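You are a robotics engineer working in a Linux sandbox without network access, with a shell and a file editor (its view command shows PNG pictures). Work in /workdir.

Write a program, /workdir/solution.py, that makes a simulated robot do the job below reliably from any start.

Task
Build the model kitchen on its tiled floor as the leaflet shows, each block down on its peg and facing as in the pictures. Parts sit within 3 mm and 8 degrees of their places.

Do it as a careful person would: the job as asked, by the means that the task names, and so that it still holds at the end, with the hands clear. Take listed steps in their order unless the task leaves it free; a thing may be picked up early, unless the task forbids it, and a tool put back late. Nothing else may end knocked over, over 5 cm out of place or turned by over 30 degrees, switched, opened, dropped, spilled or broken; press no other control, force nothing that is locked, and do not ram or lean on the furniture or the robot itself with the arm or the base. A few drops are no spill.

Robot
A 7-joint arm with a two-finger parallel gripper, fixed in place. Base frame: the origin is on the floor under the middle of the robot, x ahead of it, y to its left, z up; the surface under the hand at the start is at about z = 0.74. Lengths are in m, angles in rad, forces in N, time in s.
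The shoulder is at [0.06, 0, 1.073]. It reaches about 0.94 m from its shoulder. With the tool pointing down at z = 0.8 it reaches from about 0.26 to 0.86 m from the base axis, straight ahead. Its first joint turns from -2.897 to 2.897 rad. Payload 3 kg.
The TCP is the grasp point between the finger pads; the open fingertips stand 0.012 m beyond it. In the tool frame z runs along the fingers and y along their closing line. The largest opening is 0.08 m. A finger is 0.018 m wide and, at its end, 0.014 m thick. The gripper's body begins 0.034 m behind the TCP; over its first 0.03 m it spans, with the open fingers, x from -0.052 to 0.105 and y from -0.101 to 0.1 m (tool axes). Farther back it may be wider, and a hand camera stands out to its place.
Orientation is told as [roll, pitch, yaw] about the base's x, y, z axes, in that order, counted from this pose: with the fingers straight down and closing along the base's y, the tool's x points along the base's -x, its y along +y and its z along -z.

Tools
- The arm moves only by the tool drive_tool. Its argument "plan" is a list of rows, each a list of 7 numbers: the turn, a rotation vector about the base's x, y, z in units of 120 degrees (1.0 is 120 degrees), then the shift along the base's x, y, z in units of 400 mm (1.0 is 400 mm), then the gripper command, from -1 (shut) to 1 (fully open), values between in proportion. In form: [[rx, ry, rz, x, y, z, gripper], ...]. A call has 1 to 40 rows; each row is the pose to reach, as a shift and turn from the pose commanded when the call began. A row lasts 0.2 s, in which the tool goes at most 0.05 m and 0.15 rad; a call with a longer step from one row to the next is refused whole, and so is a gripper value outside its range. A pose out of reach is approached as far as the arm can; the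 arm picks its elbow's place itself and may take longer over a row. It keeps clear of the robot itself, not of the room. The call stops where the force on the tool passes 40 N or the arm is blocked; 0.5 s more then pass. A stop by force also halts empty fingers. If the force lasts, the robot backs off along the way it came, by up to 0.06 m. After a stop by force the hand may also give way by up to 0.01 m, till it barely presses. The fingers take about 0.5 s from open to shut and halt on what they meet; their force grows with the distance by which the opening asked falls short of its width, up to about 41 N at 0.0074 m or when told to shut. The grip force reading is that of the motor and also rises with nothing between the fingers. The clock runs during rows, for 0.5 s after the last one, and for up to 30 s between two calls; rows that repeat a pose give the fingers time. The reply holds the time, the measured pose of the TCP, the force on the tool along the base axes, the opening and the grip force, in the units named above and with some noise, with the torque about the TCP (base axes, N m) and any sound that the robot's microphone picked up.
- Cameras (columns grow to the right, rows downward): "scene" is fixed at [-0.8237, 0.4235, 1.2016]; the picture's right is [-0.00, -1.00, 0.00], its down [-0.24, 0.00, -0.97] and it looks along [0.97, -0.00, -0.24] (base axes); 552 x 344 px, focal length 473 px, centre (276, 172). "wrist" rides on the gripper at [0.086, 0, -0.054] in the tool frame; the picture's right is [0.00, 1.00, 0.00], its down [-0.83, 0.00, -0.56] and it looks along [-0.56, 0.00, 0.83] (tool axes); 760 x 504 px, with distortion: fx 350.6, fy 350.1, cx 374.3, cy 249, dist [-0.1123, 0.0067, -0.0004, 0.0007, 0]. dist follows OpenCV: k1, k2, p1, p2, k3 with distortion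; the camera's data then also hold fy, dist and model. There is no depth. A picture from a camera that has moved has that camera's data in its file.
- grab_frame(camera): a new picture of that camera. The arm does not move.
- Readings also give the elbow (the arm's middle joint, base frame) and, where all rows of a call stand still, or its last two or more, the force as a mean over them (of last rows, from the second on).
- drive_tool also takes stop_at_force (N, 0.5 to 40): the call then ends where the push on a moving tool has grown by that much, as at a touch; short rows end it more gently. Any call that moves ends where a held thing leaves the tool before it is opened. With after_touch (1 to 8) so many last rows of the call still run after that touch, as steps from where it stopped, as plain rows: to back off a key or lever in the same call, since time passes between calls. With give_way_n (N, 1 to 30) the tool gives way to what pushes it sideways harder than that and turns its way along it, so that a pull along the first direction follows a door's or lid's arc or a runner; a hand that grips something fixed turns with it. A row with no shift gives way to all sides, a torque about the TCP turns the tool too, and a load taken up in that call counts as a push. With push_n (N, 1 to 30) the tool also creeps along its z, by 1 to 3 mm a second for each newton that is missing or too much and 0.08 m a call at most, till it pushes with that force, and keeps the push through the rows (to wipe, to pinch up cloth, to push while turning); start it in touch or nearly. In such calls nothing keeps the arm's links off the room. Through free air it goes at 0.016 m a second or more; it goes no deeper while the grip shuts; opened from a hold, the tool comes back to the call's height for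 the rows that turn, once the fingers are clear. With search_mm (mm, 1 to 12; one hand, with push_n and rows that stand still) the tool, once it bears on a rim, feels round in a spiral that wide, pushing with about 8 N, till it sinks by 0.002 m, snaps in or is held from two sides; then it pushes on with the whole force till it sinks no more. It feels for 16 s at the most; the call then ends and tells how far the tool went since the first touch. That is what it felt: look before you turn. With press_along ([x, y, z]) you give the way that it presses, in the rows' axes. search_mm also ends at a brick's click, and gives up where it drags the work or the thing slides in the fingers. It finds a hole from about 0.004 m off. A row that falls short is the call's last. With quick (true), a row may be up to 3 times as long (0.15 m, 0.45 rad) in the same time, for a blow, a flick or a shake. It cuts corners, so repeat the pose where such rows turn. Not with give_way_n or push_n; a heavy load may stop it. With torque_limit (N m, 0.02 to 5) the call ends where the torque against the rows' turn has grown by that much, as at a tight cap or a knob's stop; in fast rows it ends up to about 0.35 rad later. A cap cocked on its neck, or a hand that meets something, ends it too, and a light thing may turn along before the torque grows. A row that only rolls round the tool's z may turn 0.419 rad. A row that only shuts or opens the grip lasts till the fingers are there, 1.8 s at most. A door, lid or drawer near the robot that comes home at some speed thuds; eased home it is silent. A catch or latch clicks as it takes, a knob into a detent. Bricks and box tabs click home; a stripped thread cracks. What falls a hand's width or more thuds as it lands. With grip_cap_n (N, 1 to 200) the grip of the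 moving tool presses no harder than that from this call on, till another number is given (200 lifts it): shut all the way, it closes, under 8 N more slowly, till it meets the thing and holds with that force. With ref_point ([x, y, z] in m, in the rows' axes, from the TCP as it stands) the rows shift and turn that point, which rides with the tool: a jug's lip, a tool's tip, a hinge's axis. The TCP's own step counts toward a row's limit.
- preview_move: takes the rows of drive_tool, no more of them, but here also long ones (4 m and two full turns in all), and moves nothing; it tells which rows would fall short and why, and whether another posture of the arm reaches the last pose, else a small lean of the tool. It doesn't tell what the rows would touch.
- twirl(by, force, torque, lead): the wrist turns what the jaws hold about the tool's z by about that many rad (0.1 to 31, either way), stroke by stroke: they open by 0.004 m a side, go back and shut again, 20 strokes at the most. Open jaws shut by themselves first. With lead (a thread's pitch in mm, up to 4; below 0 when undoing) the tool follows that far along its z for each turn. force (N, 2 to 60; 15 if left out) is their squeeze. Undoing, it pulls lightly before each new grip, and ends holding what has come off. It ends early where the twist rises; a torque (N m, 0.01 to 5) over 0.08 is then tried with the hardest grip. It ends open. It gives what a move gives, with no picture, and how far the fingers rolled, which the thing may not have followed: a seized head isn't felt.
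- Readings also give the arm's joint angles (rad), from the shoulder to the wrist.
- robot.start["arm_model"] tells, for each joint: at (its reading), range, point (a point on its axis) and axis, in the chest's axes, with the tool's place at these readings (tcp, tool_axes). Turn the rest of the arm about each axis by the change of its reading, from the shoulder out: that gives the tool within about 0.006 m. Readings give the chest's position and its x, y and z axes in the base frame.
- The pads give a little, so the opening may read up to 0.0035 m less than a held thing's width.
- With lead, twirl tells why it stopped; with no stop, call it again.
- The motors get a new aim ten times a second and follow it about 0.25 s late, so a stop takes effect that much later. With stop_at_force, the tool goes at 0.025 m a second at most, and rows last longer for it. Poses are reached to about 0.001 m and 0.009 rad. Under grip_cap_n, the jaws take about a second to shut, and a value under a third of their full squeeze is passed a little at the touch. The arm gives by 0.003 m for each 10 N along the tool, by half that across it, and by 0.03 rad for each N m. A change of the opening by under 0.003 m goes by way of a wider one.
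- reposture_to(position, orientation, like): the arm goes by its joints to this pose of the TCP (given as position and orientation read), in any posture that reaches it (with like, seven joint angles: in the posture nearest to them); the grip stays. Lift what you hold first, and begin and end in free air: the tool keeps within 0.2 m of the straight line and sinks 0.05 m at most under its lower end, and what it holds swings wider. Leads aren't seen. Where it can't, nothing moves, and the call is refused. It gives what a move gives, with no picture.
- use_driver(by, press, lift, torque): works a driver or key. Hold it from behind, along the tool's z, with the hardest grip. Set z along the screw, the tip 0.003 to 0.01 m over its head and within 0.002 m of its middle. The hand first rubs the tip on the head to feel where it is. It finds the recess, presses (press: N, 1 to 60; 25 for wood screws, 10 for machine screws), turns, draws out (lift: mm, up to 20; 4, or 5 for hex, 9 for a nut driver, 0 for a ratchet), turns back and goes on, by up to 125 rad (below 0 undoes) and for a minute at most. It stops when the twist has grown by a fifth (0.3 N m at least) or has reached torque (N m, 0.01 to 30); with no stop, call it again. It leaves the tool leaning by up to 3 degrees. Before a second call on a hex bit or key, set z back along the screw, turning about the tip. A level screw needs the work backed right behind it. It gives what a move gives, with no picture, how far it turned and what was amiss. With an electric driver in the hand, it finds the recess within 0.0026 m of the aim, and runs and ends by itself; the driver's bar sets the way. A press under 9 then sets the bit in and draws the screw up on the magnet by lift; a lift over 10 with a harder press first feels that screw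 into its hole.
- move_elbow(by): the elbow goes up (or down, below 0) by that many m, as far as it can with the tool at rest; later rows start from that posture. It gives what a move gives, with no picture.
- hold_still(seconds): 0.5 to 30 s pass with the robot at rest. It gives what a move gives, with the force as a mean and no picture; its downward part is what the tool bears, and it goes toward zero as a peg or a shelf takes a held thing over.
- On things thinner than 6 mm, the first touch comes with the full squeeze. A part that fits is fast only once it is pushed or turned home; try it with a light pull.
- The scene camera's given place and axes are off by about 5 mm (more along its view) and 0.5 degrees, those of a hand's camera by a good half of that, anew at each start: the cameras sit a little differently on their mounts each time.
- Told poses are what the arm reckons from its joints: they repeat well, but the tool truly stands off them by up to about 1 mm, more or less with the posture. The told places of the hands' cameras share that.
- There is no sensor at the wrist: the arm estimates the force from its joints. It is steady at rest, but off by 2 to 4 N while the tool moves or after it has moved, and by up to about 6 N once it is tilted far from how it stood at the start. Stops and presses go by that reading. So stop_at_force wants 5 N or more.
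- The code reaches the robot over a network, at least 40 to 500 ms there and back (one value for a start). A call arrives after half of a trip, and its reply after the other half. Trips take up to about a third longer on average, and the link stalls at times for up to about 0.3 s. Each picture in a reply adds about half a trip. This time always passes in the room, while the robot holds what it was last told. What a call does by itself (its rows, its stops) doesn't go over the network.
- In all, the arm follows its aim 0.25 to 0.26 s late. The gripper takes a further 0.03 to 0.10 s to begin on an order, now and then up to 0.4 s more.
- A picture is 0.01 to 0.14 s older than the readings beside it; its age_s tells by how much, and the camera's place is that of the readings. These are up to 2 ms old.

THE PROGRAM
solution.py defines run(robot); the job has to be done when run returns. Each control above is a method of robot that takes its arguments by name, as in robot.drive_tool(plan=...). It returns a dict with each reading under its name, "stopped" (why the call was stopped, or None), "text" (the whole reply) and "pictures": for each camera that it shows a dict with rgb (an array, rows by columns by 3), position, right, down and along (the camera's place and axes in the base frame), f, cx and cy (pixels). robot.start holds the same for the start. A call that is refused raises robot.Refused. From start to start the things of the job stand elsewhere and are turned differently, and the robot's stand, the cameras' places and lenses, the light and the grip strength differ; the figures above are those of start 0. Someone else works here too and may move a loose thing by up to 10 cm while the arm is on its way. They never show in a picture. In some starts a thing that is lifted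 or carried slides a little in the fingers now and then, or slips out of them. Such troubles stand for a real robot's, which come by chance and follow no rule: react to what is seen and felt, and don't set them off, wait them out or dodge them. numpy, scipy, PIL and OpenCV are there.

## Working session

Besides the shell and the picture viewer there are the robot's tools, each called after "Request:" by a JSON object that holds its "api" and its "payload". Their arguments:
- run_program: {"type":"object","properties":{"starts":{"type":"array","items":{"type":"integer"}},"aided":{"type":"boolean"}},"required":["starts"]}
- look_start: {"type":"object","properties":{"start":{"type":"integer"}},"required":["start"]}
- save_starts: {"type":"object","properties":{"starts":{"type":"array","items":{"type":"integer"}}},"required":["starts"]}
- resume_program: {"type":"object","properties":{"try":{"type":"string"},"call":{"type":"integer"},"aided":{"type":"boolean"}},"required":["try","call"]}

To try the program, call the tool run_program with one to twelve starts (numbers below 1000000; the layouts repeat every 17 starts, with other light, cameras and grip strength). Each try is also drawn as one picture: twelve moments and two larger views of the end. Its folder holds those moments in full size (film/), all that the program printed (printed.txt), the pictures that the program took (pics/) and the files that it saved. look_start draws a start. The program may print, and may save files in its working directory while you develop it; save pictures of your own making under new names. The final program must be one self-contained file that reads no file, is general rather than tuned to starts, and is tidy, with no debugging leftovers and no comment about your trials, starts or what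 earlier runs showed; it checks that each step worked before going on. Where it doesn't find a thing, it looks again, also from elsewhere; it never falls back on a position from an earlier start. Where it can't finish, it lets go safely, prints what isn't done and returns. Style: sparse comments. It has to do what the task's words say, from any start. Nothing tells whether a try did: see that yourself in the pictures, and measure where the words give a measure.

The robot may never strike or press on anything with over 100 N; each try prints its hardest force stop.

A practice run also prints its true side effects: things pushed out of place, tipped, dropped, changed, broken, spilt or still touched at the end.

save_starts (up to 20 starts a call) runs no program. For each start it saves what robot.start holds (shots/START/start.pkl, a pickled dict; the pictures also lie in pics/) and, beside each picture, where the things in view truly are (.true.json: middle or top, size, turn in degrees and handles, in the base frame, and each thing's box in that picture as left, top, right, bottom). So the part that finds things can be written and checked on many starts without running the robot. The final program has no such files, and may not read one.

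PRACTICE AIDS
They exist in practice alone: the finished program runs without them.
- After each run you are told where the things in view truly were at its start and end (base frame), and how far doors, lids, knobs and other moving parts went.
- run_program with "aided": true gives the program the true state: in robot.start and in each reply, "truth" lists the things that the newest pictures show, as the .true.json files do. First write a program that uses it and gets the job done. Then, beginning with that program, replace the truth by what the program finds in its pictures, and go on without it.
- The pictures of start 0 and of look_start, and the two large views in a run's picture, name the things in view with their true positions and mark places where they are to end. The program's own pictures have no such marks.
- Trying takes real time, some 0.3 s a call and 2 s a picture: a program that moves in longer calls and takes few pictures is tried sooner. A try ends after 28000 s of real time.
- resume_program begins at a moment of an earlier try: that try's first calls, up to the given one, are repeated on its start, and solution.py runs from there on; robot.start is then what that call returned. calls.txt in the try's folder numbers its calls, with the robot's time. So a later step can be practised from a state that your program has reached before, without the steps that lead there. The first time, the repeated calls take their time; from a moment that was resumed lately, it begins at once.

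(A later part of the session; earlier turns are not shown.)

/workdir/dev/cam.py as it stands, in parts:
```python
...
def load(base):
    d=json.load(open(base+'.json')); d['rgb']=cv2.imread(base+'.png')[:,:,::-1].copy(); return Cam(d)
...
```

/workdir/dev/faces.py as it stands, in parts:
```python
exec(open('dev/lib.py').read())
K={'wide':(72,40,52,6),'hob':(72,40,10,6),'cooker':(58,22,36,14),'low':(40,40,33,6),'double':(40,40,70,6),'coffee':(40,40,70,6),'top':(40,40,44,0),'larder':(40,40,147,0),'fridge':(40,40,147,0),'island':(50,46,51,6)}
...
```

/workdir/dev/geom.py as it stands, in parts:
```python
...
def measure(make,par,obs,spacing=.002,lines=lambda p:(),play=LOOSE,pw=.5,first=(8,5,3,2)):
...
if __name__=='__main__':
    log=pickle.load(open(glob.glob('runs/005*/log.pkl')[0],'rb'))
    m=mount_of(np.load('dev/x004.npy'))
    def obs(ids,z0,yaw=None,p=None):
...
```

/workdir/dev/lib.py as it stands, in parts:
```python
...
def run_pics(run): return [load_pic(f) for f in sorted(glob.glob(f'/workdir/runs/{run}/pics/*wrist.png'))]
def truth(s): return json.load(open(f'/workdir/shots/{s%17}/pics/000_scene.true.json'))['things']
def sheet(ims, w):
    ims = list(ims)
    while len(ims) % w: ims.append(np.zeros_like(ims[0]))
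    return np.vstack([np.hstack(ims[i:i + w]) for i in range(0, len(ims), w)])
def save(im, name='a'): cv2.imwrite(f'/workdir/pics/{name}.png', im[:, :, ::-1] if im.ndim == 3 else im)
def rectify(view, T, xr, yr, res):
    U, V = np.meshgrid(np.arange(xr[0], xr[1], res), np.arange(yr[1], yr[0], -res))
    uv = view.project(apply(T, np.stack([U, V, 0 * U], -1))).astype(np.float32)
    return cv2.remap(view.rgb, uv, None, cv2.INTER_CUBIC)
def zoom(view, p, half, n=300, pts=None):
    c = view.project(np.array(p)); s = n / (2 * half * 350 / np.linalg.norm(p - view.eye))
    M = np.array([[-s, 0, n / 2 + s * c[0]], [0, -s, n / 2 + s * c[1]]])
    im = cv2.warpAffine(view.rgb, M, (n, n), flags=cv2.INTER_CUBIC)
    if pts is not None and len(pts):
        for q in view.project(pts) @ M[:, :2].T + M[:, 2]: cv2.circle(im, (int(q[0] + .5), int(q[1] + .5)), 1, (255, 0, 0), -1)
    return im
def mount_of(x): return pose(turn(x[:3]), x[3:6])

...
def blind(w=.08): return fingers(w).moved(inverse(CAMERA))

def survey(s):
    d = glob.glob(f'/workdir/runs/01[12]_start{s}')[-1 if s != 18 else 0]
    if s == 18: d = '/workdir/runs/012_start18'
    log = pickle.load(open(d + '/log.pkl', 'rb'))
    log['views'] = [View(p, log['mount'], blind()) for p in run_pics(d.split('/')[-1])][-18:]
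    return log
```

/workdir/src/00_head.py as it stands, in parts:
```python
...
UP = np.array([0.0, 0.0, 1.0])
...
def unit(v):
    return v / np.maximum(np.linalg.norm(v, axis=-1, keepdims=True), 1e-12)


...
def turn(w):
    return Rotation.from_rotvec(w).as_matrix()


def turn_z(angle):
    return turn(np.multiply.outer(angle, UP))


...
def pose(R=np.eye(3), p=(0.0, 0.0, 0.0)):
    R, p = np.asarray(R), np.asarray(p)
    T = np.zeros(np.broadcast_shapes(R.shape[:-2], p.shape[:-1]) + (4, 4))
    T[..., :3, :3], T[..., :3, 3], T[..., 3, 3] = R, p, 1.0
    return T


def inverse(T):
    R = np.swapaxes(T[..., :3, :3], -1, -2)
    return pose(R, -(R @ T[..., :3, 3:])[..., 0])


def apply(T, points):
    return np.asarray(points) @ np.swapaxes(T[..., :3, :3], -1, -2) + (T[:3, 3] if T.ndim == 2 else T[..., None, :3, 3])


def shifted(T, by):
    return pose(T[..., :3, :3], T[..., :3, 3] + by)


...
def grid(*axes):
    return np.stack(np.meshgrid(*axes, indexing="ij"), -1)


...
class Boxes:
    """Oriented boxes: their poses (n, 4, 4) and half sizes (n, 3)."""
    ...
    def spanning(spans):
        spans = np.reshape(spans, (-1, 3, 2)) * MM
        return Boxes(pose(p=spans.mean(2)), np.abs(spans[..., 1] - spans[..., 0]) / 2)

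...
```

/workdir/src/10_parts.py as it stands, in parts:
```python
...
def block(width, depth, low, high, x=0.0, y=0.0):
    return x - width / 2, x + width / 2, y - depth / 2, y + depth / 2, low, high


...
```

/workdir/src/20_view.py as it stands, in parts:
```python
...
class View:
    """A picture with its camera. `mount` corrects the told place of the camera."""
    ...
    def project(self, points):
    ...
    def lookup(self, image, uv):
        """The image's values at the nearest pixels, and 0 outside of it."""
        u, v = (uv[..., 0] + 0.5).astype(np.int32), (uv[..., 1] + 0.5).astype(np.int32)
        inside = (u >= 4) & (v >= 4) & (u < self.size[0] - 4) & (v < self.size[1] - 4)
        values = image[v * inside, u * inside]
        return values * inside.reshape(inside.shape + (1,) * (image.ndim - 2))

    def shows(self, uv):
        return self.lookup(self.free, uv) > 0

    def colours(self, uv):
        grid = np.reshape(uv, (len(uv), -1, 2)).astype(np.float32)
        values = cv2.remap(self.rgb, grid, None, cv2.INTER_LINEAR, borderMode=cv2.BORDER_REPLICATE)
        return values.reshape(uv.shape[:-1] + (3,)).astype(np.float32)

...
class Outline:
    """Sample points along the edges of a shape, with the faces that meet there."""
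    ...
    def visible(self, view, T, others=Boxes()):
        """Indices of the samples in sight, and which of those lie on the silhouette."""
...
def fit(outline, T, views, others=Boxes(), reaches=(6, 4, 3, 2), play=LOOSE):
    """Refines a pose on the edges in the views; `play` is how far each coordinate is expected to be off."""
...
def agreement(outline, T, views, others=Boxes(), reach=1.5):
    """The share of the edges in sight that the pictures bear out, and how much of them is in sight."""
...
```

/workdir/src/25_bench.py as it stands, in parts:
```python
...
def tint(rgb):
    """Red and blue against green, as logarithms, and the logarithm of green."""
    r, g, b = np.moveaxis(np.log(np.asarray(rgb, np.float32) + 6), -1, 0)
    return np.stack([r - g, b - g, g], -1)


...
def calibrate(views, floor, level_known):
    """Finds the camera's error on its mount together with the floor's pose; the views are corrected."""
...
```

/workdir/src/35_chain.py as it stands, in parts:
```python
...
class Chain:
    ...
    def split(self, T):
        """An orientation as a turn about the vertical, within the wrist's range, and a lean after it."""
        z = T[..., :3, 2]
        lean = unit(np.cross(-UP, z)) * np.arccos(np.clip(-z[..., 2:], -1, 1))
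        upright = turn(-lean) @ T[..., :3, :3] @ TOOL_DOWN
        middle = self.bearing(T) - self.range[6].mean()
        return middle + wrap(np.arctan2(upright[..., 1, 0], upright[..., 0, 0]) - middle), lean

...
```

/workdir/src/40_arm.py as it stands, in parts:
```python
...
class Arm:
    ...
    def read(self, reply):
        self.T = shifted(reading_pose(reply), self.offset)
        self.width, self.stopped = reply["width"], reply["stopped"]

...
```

View /workdir/pics/a.png

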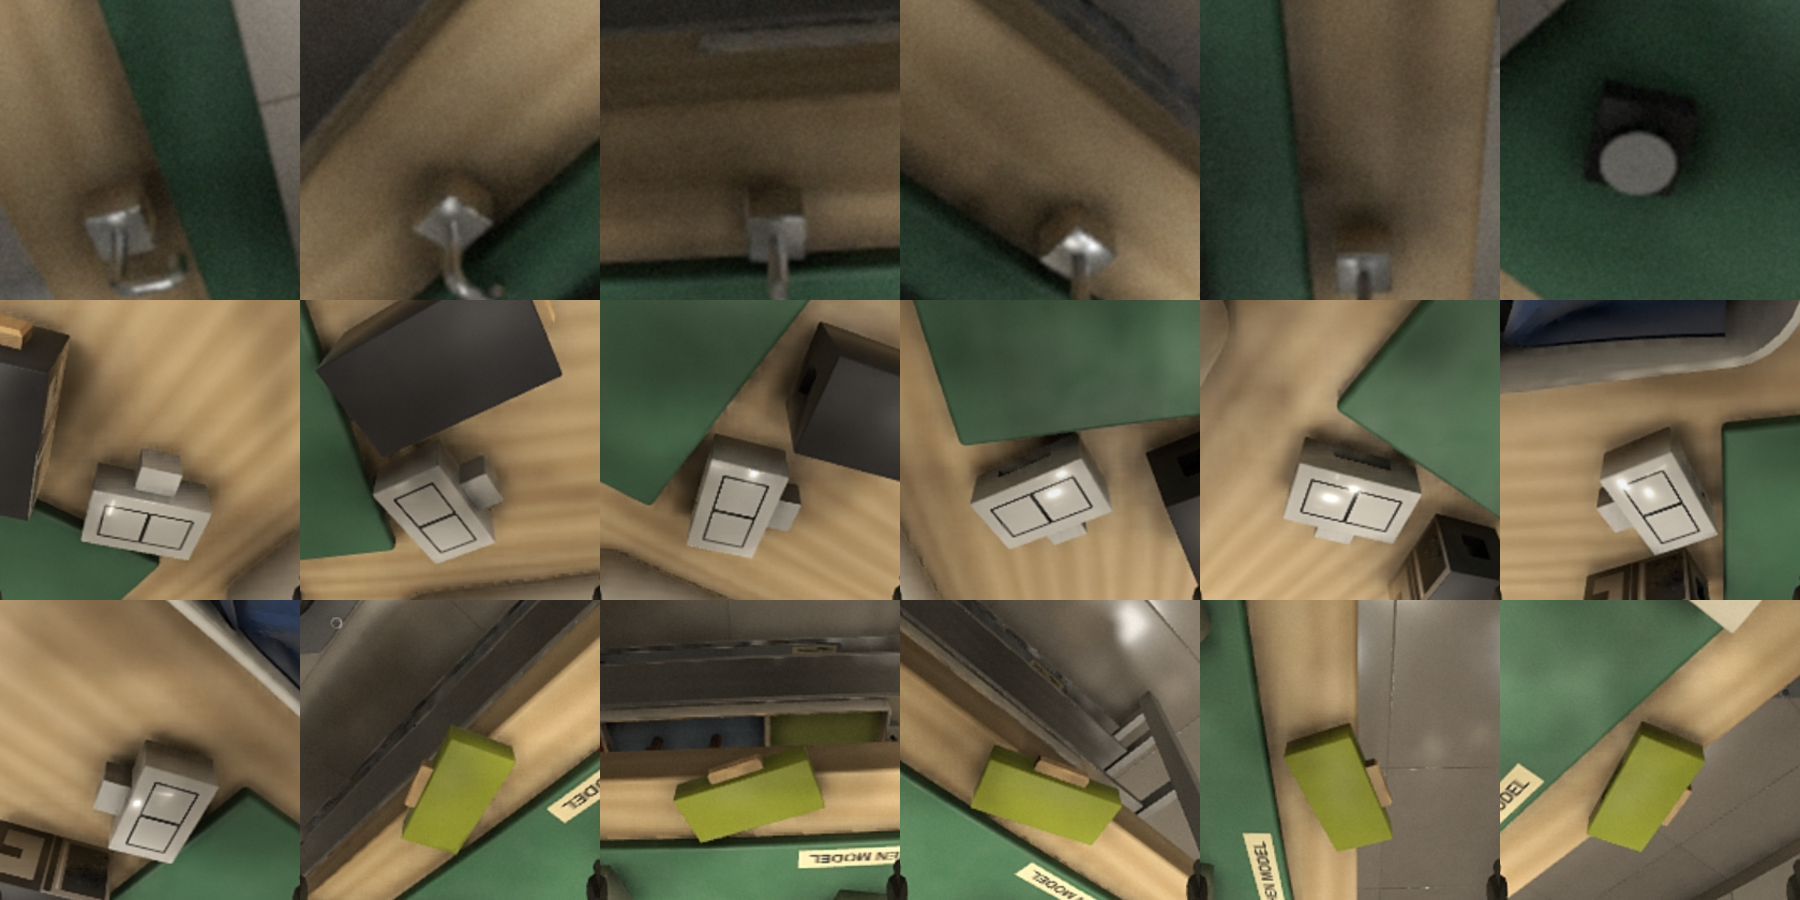

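```bash
cd /workdir; cat > /tmp/p.py <<'E'
exec(open('dev/lib.py').read())
def cal(pics,t):
    V=[View(p,blind=blind()) for p in pics]
    fl=pose(turn_z(math.radians(t['yaw'])),(*t['centre'][:2],.765))
    return calibrate(V,fl,True)
L3=pickle.load(open(f'runs/007_start3/log.pkl','rb'))
fl,m=cal([l[1] for l in L3[:4]],truth(3)[0])
V=[View(l[1],m,blind()) for l in L3[4:11]]
t=[t for t in truth(3) if 'hood' in t['name']][0]; print(t)
b=Boxes.spanning([block(58,22,0,36),block(20,16,36,50,y=3)]); o=Outline(b,.002)
best=[]
for y in np.arange(0,6.28,.2):
    T=pose(turn_z(y)@turn([-math.pi/2,0,0]),t['centre'])@pose(p=(0,0,-.025))
    T=fit(o,T,V,reaches=(10,7,5,3,2)); best.append((agreement(o,T,V)[0],T))
a,T=max(best,key=lambda x:x[0]); print(a)
ims=[]
for v in V[3:5]:
    T2=fit(o,T,[v],reaches=(3,2,2),play=np.array([.001,.001,.001,.005,.005,.01]))
    im=rectify(v,T2,(-.035,.035),(-.015,.015),.0001); im=np.clip(im*2.,0,255).astype(np.uint8)
    for k in (-11,0,4,11): cv2.line(im,(0,150-10*k),(700,150-10*k),(255,0,0))
    ims.append(im)
log=pickle.load(open(glob.glob('runs/008*12/log.pkl')[0],'rb'))
fl,m=cal([l[1] for l in log[:4]],truth(12)[0])
V=[View(l[1],m,blind()) for l in log if l[0]=='top']
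sys.path.insert(0,'dev'); import geom
c=np.array([.366,.338,0]);F=turn_z(np.radians(-45))
T=pose(F,c+F@[0,.159,.75])
mk=lambda p:[block(p['w'],p['d'],0,p['h']),block(14,14,p['h'],p['h']+4.7,p['sx'],p['sy']),block(p['tw'],p['tw'],p['h'],p['h']+p['th'],p['tx'],p['ty'])]
par=dict(w=158,d=53,h=10,sx=-50,sy=4,tw=7,th=4,tx=47,ty=-15)
o=Outline(Boxes.spanning(mk(par)),.003); T=fit(o,T,V,reaches=(20,14,10,7,5,3,2)); print(T)
o,Ts=geom.measure(mk,par,[(v,T) for v in V],play=np.array([.001,.001,.0003,.003,.003,.01]),first=(3,2)); print([round(T[2,3],4) for T in Ts])
im=np.median([rectify(v,T@pose(p=(0,0,.01)),(-.0875,.0875),(-.0375,.0375),.000125) for v,T in zip(V,Ts)],axis=0).astype(np.uint8)
for k in range(-80,81,10): cv2.line(im,(700+8*k,0),(700+8*k,30),(255,0,0))
for k in range(-30,31,10): cv2.line(im,(1370,300+8*k),(1400,300+8*k),(255,0,0))
save(np.vstack([np.hstack(ims),im[:600,:1400]]))
V=[View(l[1],m,blind()) for l in log if l[0]=='scale']
o=Outline(Boxes.spanning(block(24,24,0,9)),.002)
best=[]
for y in np.arange(0,1.6,.2):
    T=fit(o,pose(turn_z(y),(*(c+F@[.185,-.0475,0])[:2],.75)),V,reaches=(14,10,7,5,3,2),play=np.array([.01,.01,.0003,.003,.003,.3])); best.append((agreement(o,T,V)[0],T))
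a,T=max(best,key=lambda x:x[0]); print(a)
o,Ts=geom.measure(lambda p:[block(p['w'],p['w'],0,p['h'])],dict(w=24,h=9),[(v,T) for v in V],play=np.array([.001,.001,.0003,.003,.003,.01]),first=(3,2))
save(sheet([rectify(v,T@pose(p=(0,0,z)),(-.02,.02),(-.02,.02),.0002) for z in (.014,.016,.018) for v,T in zip(V,Ts)],7),'b')
E
python3 /tmp/p.py
```

```text
{'name': 'cooker hood block', 'centre': [0.173, 0.693, 0.751], 'size': [0.058, 0.022, 0.05], 'yaw': 64.0, 'tilt': 90, 'foot_top_z': [0.74, 0.762], 'box': [131, 267, 168, 294]}
0.7754800360570181
[[ 0.7087  0.7048 -0.0322  0.4766]
 [-0.7055  0.7081 -0.0291  0.4519]
 [ 0.0023  0.0434  0.9991  0.7532]
 [ 0.      0.      0.      1.    ]]
w=157.4 d=53.1 h=10.6 sx=-49.6 sy=4.3 tw=7.0 th=2.1 tx=46.9 ty=-14.9 agree [0.77 0.8  0.67 0.64 0.79 0.77]
[np.float64(0.7528), np.float64(0.753), np.float64(0.7531), np.float64(0.7535), np.float64(0.7533), np.float64(0.7533)]
0.482411363192704
w=24.3 h=9.1 agree [0.56 0.66 0.61 0.53 0.53 0.46 0.33]
```

View /workdir/pics/a.png

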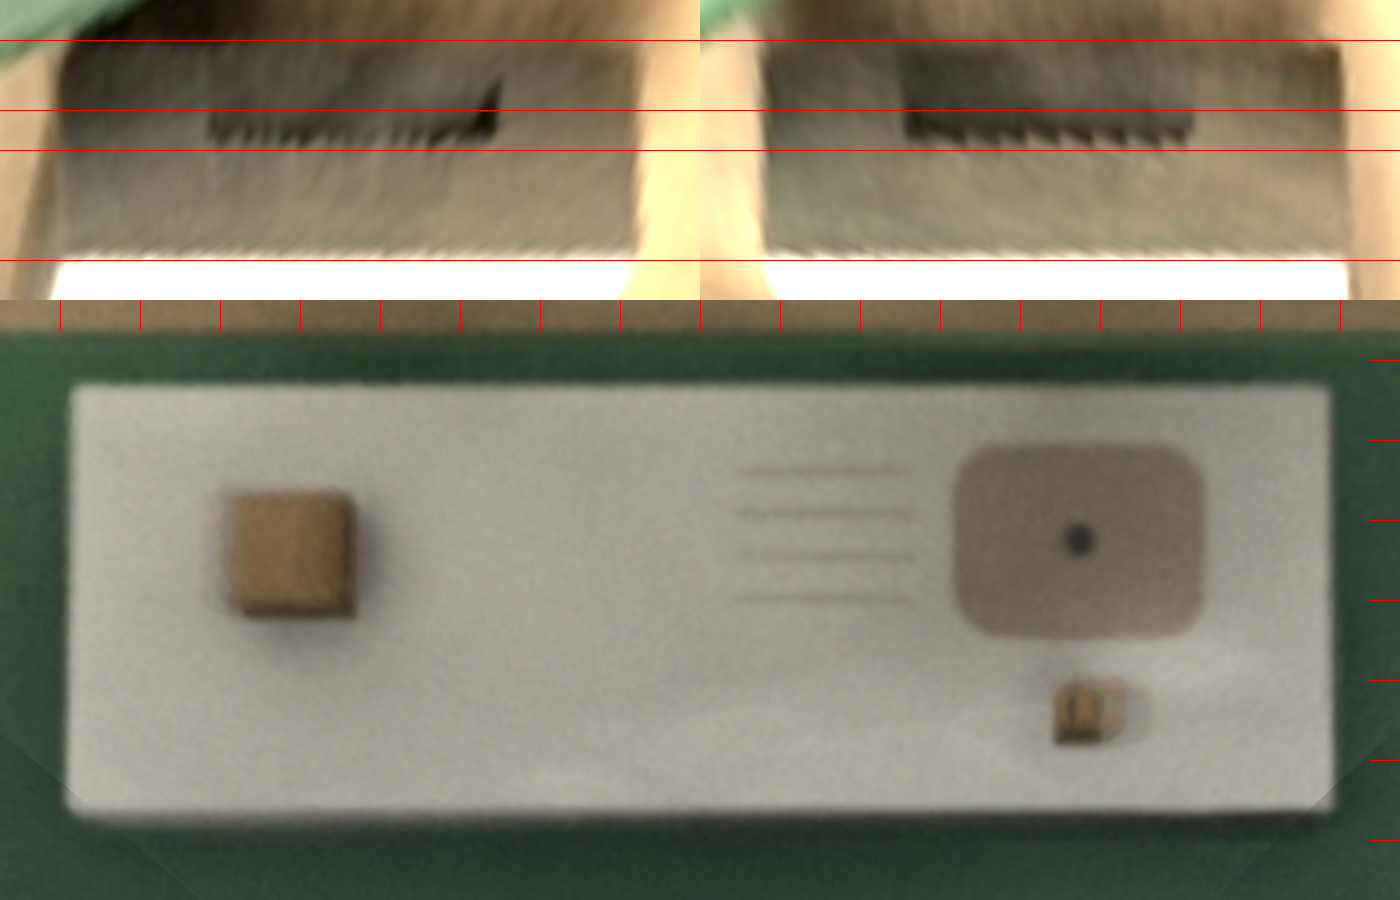

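View /workdir/pics/b.png

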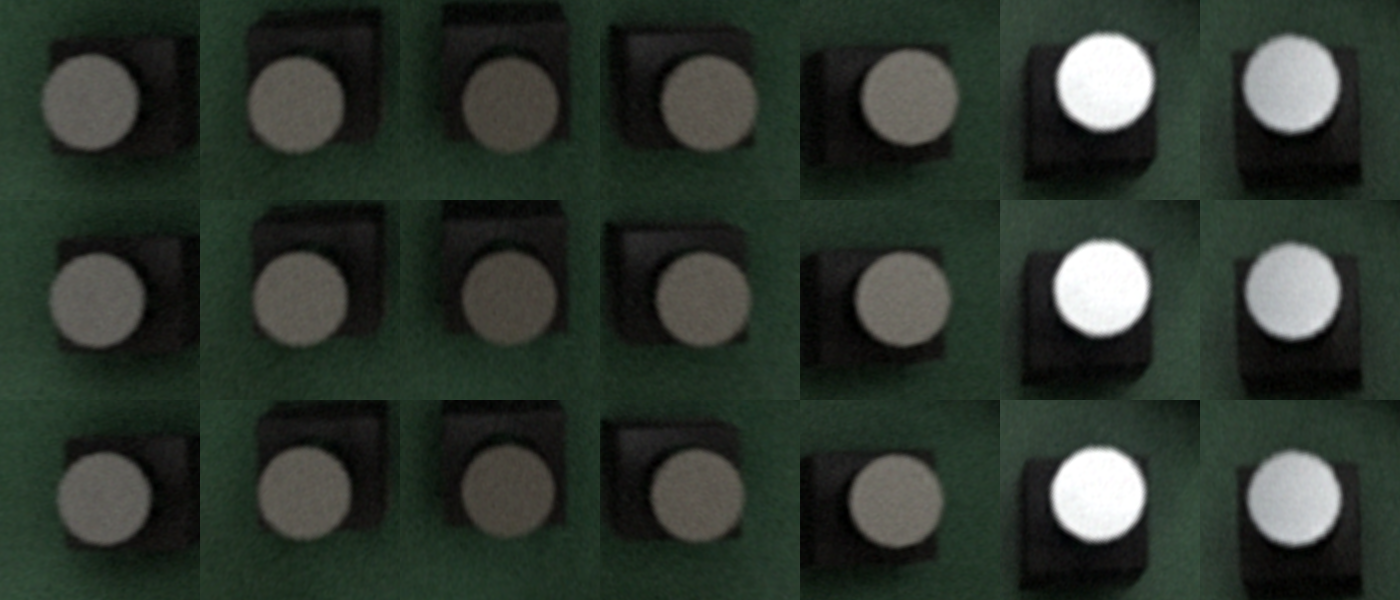

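```bash
cd /workdir; cat > /tmp/p.py <<'E'
exec(open('dev/lib.py').read())
def cal(pics,t):
    V=[View(p,blind=blind()) for p in pics]
    fl=pose(turn_z(math.radians(t['yaw'])),(*t['centre'][:2],.765))
    return calibrate(V,fl,True)
P=run_pics('007_start12')
fl,m=cal(P[1:5],truth(12)[0])
V=[View(p,m,blind()) for p in P[-5:]]
log=pickle.load(open(glob.glob('runs/005*/log.pkl')[0],'rb'))
m5=mount_of(np.load('dev/x004.npy'))
V+=[View(log[i][4],m5) for i in (38,39,40)]
c=np.array([.366,.338,0]);F=turn_z(np.radians(-45))
p0=c+F@[.081,-.1285,.74]
sys.path.insert(0,'dev'); import geom
o=Outline(Boxes.spanning(block(14,14,0,12)),.002)
best=[]
for y in np.arange(0,1.6,.2):
  for dx in (-.004,0,.004):
   for dy in (-.004,0,.004):
    T=fit(o,pose(turn_z(y),p0+[dx,dy,0]),V[:5],reaches=(7,5,3,2),play=np.array([.01,.01,.0003,.003,.003,.3])); best.append((agreement(o,T,V[:5])[0],T))
a,T=max(best,key=lambda x:x[0]); print(a,T)
o,Ts=geom.measure(lambda p:[block(p['w'],p['d'],0,p['h'])],dict(w=14,d=14,h=12),[(v,T) for v in V],play=np.array([.001,.001,.0003,.003,.003,.01]),first=(3,2))
pickle.dump((V,Ts),open('/tmp/tap.pkl','wb'))
ims=[]
for v,T in zip(V,Ts):
    pts=np.vstack([o.points[o.visible(v,T)[0]],[[0,0,z] for z in np.arange(.015,.051,.005)]])
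    ims.append(zoom(v,apply(T,[0,0,.022]),.035,400,apply(T,pts)))
save(sheet(ims,4))
print([np.round(unit(apply(inverse(T),v.eye)),2) for v,T in zip(V,Ts)])
E
python3 /tmp/p.py
```

```text
0.4690968493581042 [[ 0.7078 -0.7064  0.0001  0.3275]
 [ 0.7064  0.7078 -0.0001  0.1963]
 [ 0.      0.0001  1.      0.7401]
 [ 0.      0.      0.      1.    ]]
w=13.6 d=14.3 h=11.1 agree [0.46 0.53 0.56 0.45 0.58 0.44 0.48 0.35]
[array([0.2 , 0.6 , 0.78]), array([-0.44,  0.47,  0.77]), array([-0.66,  0.01,  0.75]), array([-0.49, -0.46,  0.74]), array([-0.05, -0.68,  0.74]), array([-0.2 ,  0.71,  0.68]), array([-0.65,  0.22,  0.72]), array([ 0.08, -0.64,  0.77])]
```

View /workdir/pics/a.png

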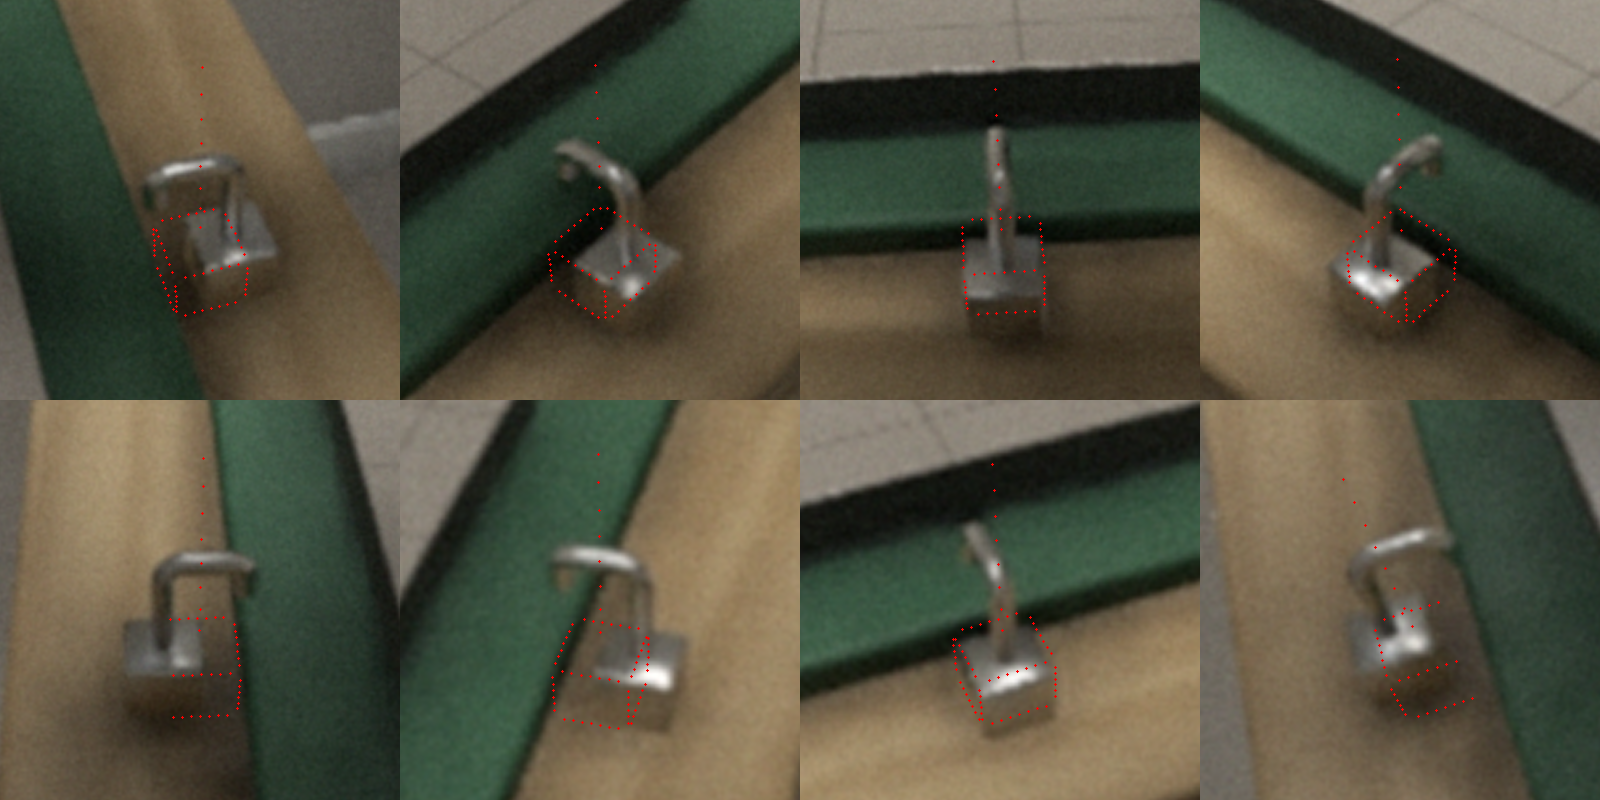

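```bash
cd /workdir; cat > /tmp/p2.py <<'E'
exec(open('dev/lib.py').read())
sys.path.insert(0,'dev'); import geom
V,Ts=pickle.load(open('/tmp/tap.pkl','rb'))
T=Ts[2]@pose(p=(-.0065,-.0003,0))
o,Ts=geom.measure(lambda p:[block(p['w'],p['d'],0,p['h'])],dict(w=13,d=13,h=12),[(v,T) for v in V[:7]],play=np.array([.001,.001,.0003,.003,.003,.03]),first=(3,2))
ims=[]
for v,T in zip(V,Ts):
    pts=np.vstack([o.points[o.visible(v,T)[0]],[[0,0,z] for z in np.arange(.015,.051,.005)]])
    ims.append(zoom(v,apply(T,[0,0,.022]),.03,400,apply(T,pts)))
for i in (0,4,5):
    im=rectify(V[i],Ts[i]@pose(turn([math.pi/2,0,0])),(-.02,.03-1e-6),(1e-6,.05),.000125).copy()
    for k in range(0,400,40): cv2.line(im,(k,0),(k,8),(255,0,0)); cv2.line(im,(0,k),(8,k),(255,0,0))
    cv2.line(im,(160,0),(160,400),(255,0,0))
    ims.append(im)
save(sheet(ims,5))
E
python3 /tmp/p2.py
```

```text
w=13.7 d=13.6 h=11.8 agree [0.68 0.64 0.69 0.67 0.54 0.62 0.41]
```

View /workdir/pics/a.png

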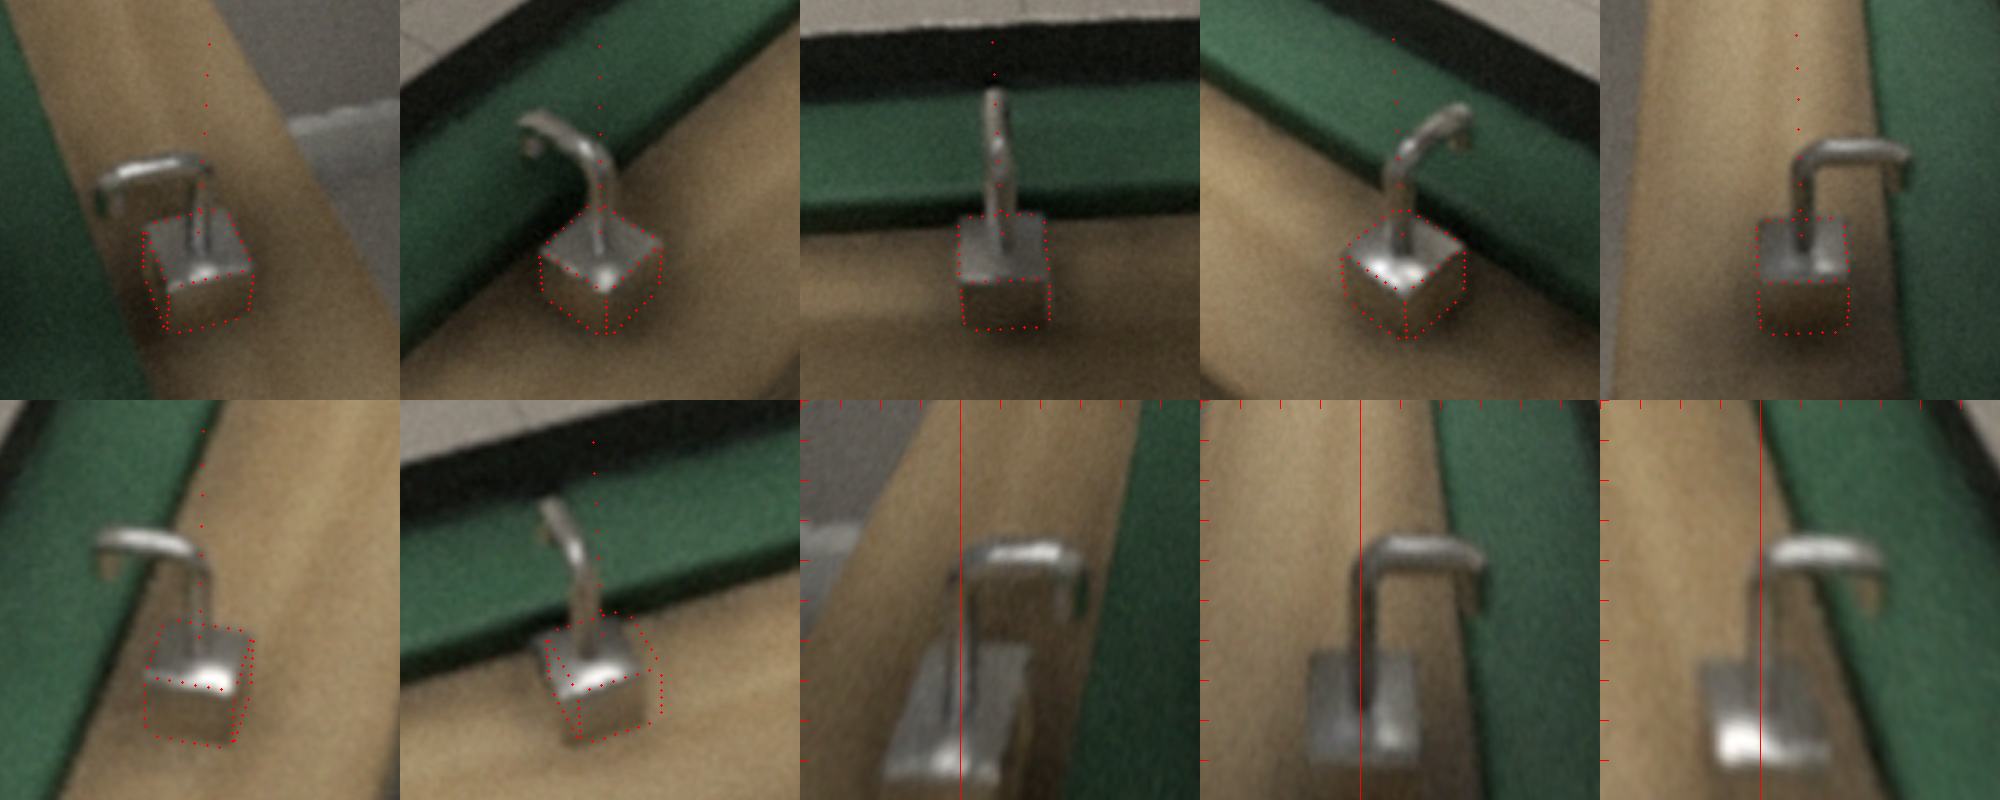

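```bash
cd /workdir
cat > src/10_parts.py <<'E'


# ---------------------------------------------------------------- the kit and its leaflet (sizes in mm)

def block(width, depth, low, high, x=0.0, y=0.0):
    return x - width / 2, x + width / 2, y - depth / 2, y + depth / 2, low, high


def peg(level, x=0.0, y=0.0, width=14, depth=14):
    return block(width, depth, level, level + 5, x, y)


ROW, ISLAND_ROW, MIDDLE, ISLAND_MIDDLE = 62.0, -50.0, 20.5, -30.5
FLOOR_PEGS = [(x, ROW) for x in (-118.5, -77.5, -36.5, MIDDLE, 77.5, 118.5)] + [(ISLAND_MIDDLE + x, ISLAND_ROW) for x in (-51, 0, 51)]
FLOOR = Boxes.spanning([block(290, 190, -15, 0)] + [peg(0, x, y) for x, y in FLOOR_PEGS])
TILE_LINES = ([((x, -94, 0), (x, 94, 0), UP, True) for x in range(-120, 121, 40)]
              + [((-144, y, 0), (144, y, 0), UP, True) for y in range(-80, 81, 40)])
BENCH_HEIGHT, MAT_LEVEL, TABLE_LEVEL = 0.74, -0.015, -0.025
LEAFLET = Boxes.spanning(block(420, 3, 0, 300, y=1.5))
E
cat > /tmp/p.py <<'E'
exec(open('dev/lib.py').read())
def palette(L):
    mat=Boxes(L['mat'],L['math']); bench=shifted(mat.poses[0],.005*UP)
    def med(T,pts):
        c=[]
        for v in L['views']:
            uv=v.project(apply(T,pts)); c.append(tint(v.colours(uv))[v.shows(uv)])
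        return np.median(np.concatenate(c),axis=0)
    xs=np.arange(-.44,.44,.01)
    return (med(L['floor'],grid(np.arange(-.13,.13,.01),np.arange(-.08,.08,.01),[0.]).reshape(-1,3)),
      med(bench,grid(xs[abs(xs)>.2],np.arange(-.14,.14,.01),[0.]).reshape(-1,3)),
      med(bench,grid([-.5,-.48,-.46,.46,.48,.5],np.arange(-.14,.14,.01),[-.01]).reshape(-1,3)))
ims=[]
for s in range(17,34):
    L=survey(s); p,m,w=palette(L); print(s,p,m-p,w-p)
    if s in (21,24,27):
      for i in (7,14):
        v=L['views'][i]; t=tint(cv2.GaussianBlur(v.rgb.astype(np.float32),(0,0),1.0))
        ims.append(v.rgb)
        d=t-w; axis=unit((w-p)[:2]); a=d[...,:2]@axis/np.linalg.norm((w-p)[:2]); b=d[...,:2]@[-axis[1],axis[0]]
        wood=np.clip((a+.55)/.25,0,1)*(a<1.3)*(abs(b)<.1)
        d=t-m; axis=unit((m-p)[:2]); a=d[...,:2]@axis/np.linalg.norm((m-p)[:2]); b=d[...,:2]@[-axis[1],axis[0]]
        g=np.clip((a+.5)/.2,0,1)*(abs(b)<.13)
        ims.append(np.uint8(np.stack([wood*255,g*255,0*g],-1)))
save(cv2.resize(sheet(ims,4),None,fx=.65,fy=.65,interpolation=cv2.INTER_AREA))
E
python3 /tmp/p.py
```

```text
17 [ 0.1252 -0.1252  4.8122] [-0.3765 -0.1525 -0.2796] [ 0.0698 -0.1711 -0.05  ]
18 [ 0.0984 -0.1262  4.9628] [-0.3667 -0.1483 -0.2807] [ 0.0644 -0.1701 -0.065 ]
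19 [ 0.0882 -0.1062  4.9345] [-0.3691 -0.1524 -0.3095] [ 0.0771 -0.1683 -0.0903]
20 [ 0.0788 -0.1324  4.8675] [-0.3799 -0.1553 -0.2826] [ 0.0714 -0.1682 -0.1139]
21 [ 0.1226 -0.1495  4.7707] [-0.3722 -0.1534 -0.2709] [ 0.0703 -0.1826 -0.0522]
22 [ 0.0495 -0.0857  4.9273] [-0.3749 -0.1524 -0.3023] [ 0.0731 -0.1703 -0.0831]
23 [ 0.0877 -0.0877  4.8978] [-0.3673 -0.15   -0.2729] [ 0.0755 -0.1734 -0.0226]
24 [ 0.129  -0.1116  5.0434] [-0.3654 -0.1595 -0.2727] [ 0.0771 -0.1761 -0.0667]
25 [ 0.1169 -0.1216  4.9127] [-0.3656 -0.1513 -0.2683] [ 0.0704 -0.1661 -0.142 ]
26 [ 0.1358 -0.1528  4.7791] [-0.3714 -0.1551 -0.3018] [ 0.0772 -0.1801 -0.0342]
27 [ 0.0502 -0.0704  4.7958] [-0.3774 -0.1528 -0.274 ] [ 0.0712 -0.177  -0.1091]
28 [ 0.0382 -0.0726  4.9628] [-0.373  -0.1565 -0.2994] [ 0.0813 -0.1748 -0.065 ]
29 [ 0.1054 -0.1512  4.852 ] [-0.3659 -0.1511 -0.3412] [ 0.077  -0.1777 -0.0078]
30 [ 0.0863 -0.0953  4.8828] [-0.3701 -0.1532 -0.2776] [ 0.0762 -0.1744 -0.087 ]
31 [ 0.0947 -0.1142  5.0239] [-0.3624 -0.1555 -0.3325] [ 0.0712 -0.1623 -0.1335]
32 [ 0.1394 -0.1754  4.8828] [-0.3778 -0.1532 -0.2677] [ 0.0645 -0.173  -0.1037]
33 [ 0.1086 -0.1372  4.8122] [-0.367  -0.1505 -0.2904] [ 0.0702 -0.1715 -0.076 ]
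```

View /workdir/pics/a.png

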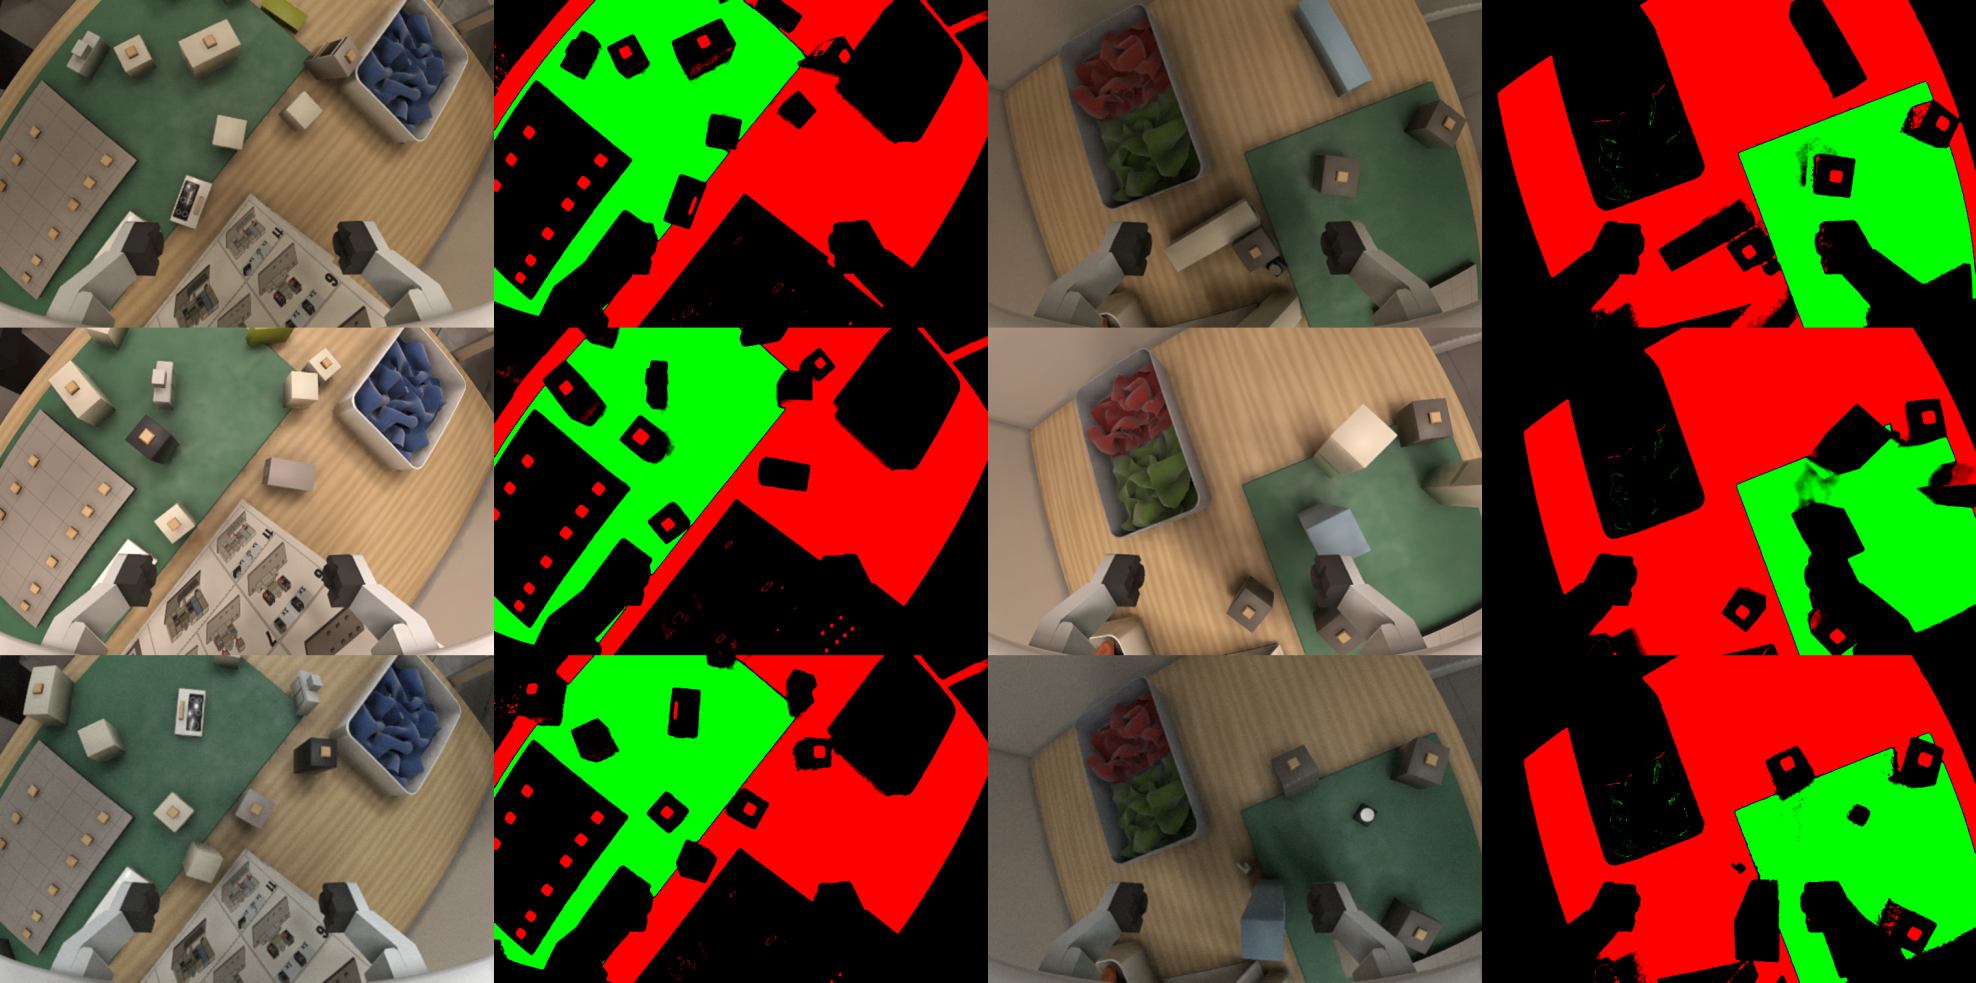

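```bash
cd /workdir; cat >> dev/lib.py <<'E'
NAMES={'wide':'wide drawer','hob':'hob','splashback':'splashback','cooker':'hood','low':'low drawer','double':'oven','coffee':'coffee machine','top':'cupboard','larder':'larder','fridge':'fridge','island':'island unit'}
def kind_of(t):
    n=t['name'].split(); return NAMES.get(n[1] if n[0]=='tall' else n[0])
E
cat > /tmp/p.py <<'E'
exec(open('dev/lib.py').read())
acc={}
for s in range(17,34):
    L=survey(s)
    pts=grid(np.arange(-.13,.13,.01),np.arange(-.08,.08,.01),[0.]).reshape(-1,3); c=[]
    for v in L['views'][:4]:
        uv=v.project(apply(L['floor'],pts)); c.append(tint(v.colours(uv))[v.shows(uv)])
    white=np.median(np.concatenate(c),axis=0)
    print(s,[(kind_of(t),t['tilt']) for t in truth(s)[1:] if t['tilt']>22],len(truth(s)))
    for t in truth(s)[1:]:
        k=kind_of(t)
        if not k or t['tilt']>0: continue
        w,d,h=t['size']; top=t['foot_top_z'][1]-(.014 if k=='hood' else 0 if k in('cupboard','larder','fridge') else .006)
        P=apply(pose(turn_z(math.radians(t['yaw'])),(*t['centre'][:2],top)),grid([-w/2+.005,w/2-.005],[-d/2+.005,d/2-.005] if k!='hob' else [.012,.014],[0]).reshape(-1,3))
        for v in L['views']:
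            uv=v.project(P); e=v.eye-P[0]
            if v.shows(uv).all() and e[2]/np.linalg.norm(e)>.6: acc.setdefault(k,[]).append(np.median(tint(v.colours(uv)),axis=0)-white)
for k,a in acc.items(): print(f'{k:15}',len(a),*(np.round(np.percentile(a,q,axis=0),2) for q in (50,7,93)))
E
python3 /tmp/p.py
```

```text
17 [] 16
18 [] 16
19 [('wide drawer', 90), ('fridge', 90)] 16
20 [('hood', 90), ('coffee machine', 90)] 16
21 [('splashback', 90), ('larder', 90), ('larder', 38), ('fridge', 90)] 16
22 [('cupboard', 60)] 16
23 [] 16
24 [('oven', 90)] 16
25 [('splashback', 90), ('oven', 90)] 16
26 [('splashback', 90), ('larder', 90)] 16
27 [('larder', 32)] 16
28 [('larder', 39), ('fridge', 90)] 16
29 [] 16
30 [('oven', 90)] 16
31 [('fridge', 90)] 16
32 [('larder', 90)] 16
33 [('hood', 90)] 16
wide drawer     77 [-0.02 -0.02  0.39] [-0.03 -0.03  0.23] [-0.01 -0.01  0.52]
splashback      79 [-0.1  -0.77  0.11] [-0.11 -0.86 -0.07] [-0.09 -0.71  0.23]
hood            70 [-0.05  0.05  0.3 ] [-0.06  0.04  0.18] [-0.04  0.06  0.41]
oven            49 [-0.    0.02  0.12] [-0.01  0.01 -0.06] [0.01 0.03 0.22]
cupboard        149 [-0.02 -0.02  0.42] [-0.03 -0.03  0.28] [-0.02 -0.01  0.51]
larder          64 [-0.02 -0.03  0.29] [-0.02 -0.05  0.  ] [-0.   -0.02  0.43]
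low drawer      151 [-0.02 -0.02  0.41] [-0.03 -0.03  0.26] [-0.01 -0.01  0.51]
coffee machine  69 [-0.04  0.07 -0.84] [-0.05  0.04 -0.97] [-0.02  0.09 -0.66]
fridge          27 [-0.2   0.15  0.15] [-0.21  0.14 -0.21] [-0.19  0.16  0.26]
hob             91 [-0.04  0.04  0.5 ] [-0.06  0.03  0.39] [-0.03  0.05  0.59]
island unit     154 [ 0.   -0.01 -0.36] [-0.01 -0.03 -0.64] [ 0.01  0.   -0.21]
```

```bash
cd /workdir; cat > /tmp/p.py <<'E'
exec(open('dev/lib.py').read())
WOOD,GREEN=np.float32([.073,-.173]),np.float32([-.37,-.153])
def like(t,c,low,side):
    a=t[...,:2]@c/(c@c); b=t[...,:2]@unit(np.float32([-c[1],c[0]]))
    return (a>low)&(a<2.3)&(np.abs(b)<side)
ims=[]
for s in (21,25,19,28):
    L=survey(s); V=L['views']
    mat=Boxes(L['mat'],L['math']); bench=shifted(mat.poses[0],.005*UP)
    pts=grid(np.arange(-.13,.13,.01),np.arange(-.08,.08,.01),[0.]).reshape(-1,3); c=[]
    for v in V[:4]:
        uv=v.project(apply(L['floor'],pts)); c.append(tint(v.colours(uv))[v.shows(uv)])
    white=np.median(np.concatenate(c),axis=0)
    t0=time.time()
    cells=grid(np.arange(-.75,.8,.005),np.arange(-.26,.55,.005),np.arange(-.006,.2,.005)); P=apply(bench,cells.reshape(-1,3))
    seen=np.zeros(len(P)); bare=seen.copy()
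    for v in V:
        t=tint(cv2.GaussianBlur(v.rgb.astype(np.float32),(0,0),1.0))-white
        m=like(t,WOOD,.6,.1)|like(t,GREEN,.55,.13)
        m=cv2.morphologyEx(np.uint8(m),cv2.MORPH_CLOSE,np.ones((3,3)))
        x=v.lookup((m+1)*v.free,v.project(P)); seen+=x>0; bare+=x>1
    full=((bare<=.25*seen)&(seen>=2)).reshape(cells.shape[:3])
    H=np.where(full,cells[...,2]+.012,0).max(2)
    print(time.time()-t0)
    im=cv2.applyColorMap(np.uint8(np.clip(H/.21,0,1)*255),cv2.COLORMAP_TURBO)[...,::-1]
    ims.append(cv2.resize(im.transpose(1,0,2)[::-1],None,fx=3,fy=3,interpolation=cv2.INTER_NEAREST))
save(sheet(ims,2))
E
python3 /tmp/p.py
```

```text
4.473558664321899
3.5640676021575928
3.828526496887207
4.282249927520752
```

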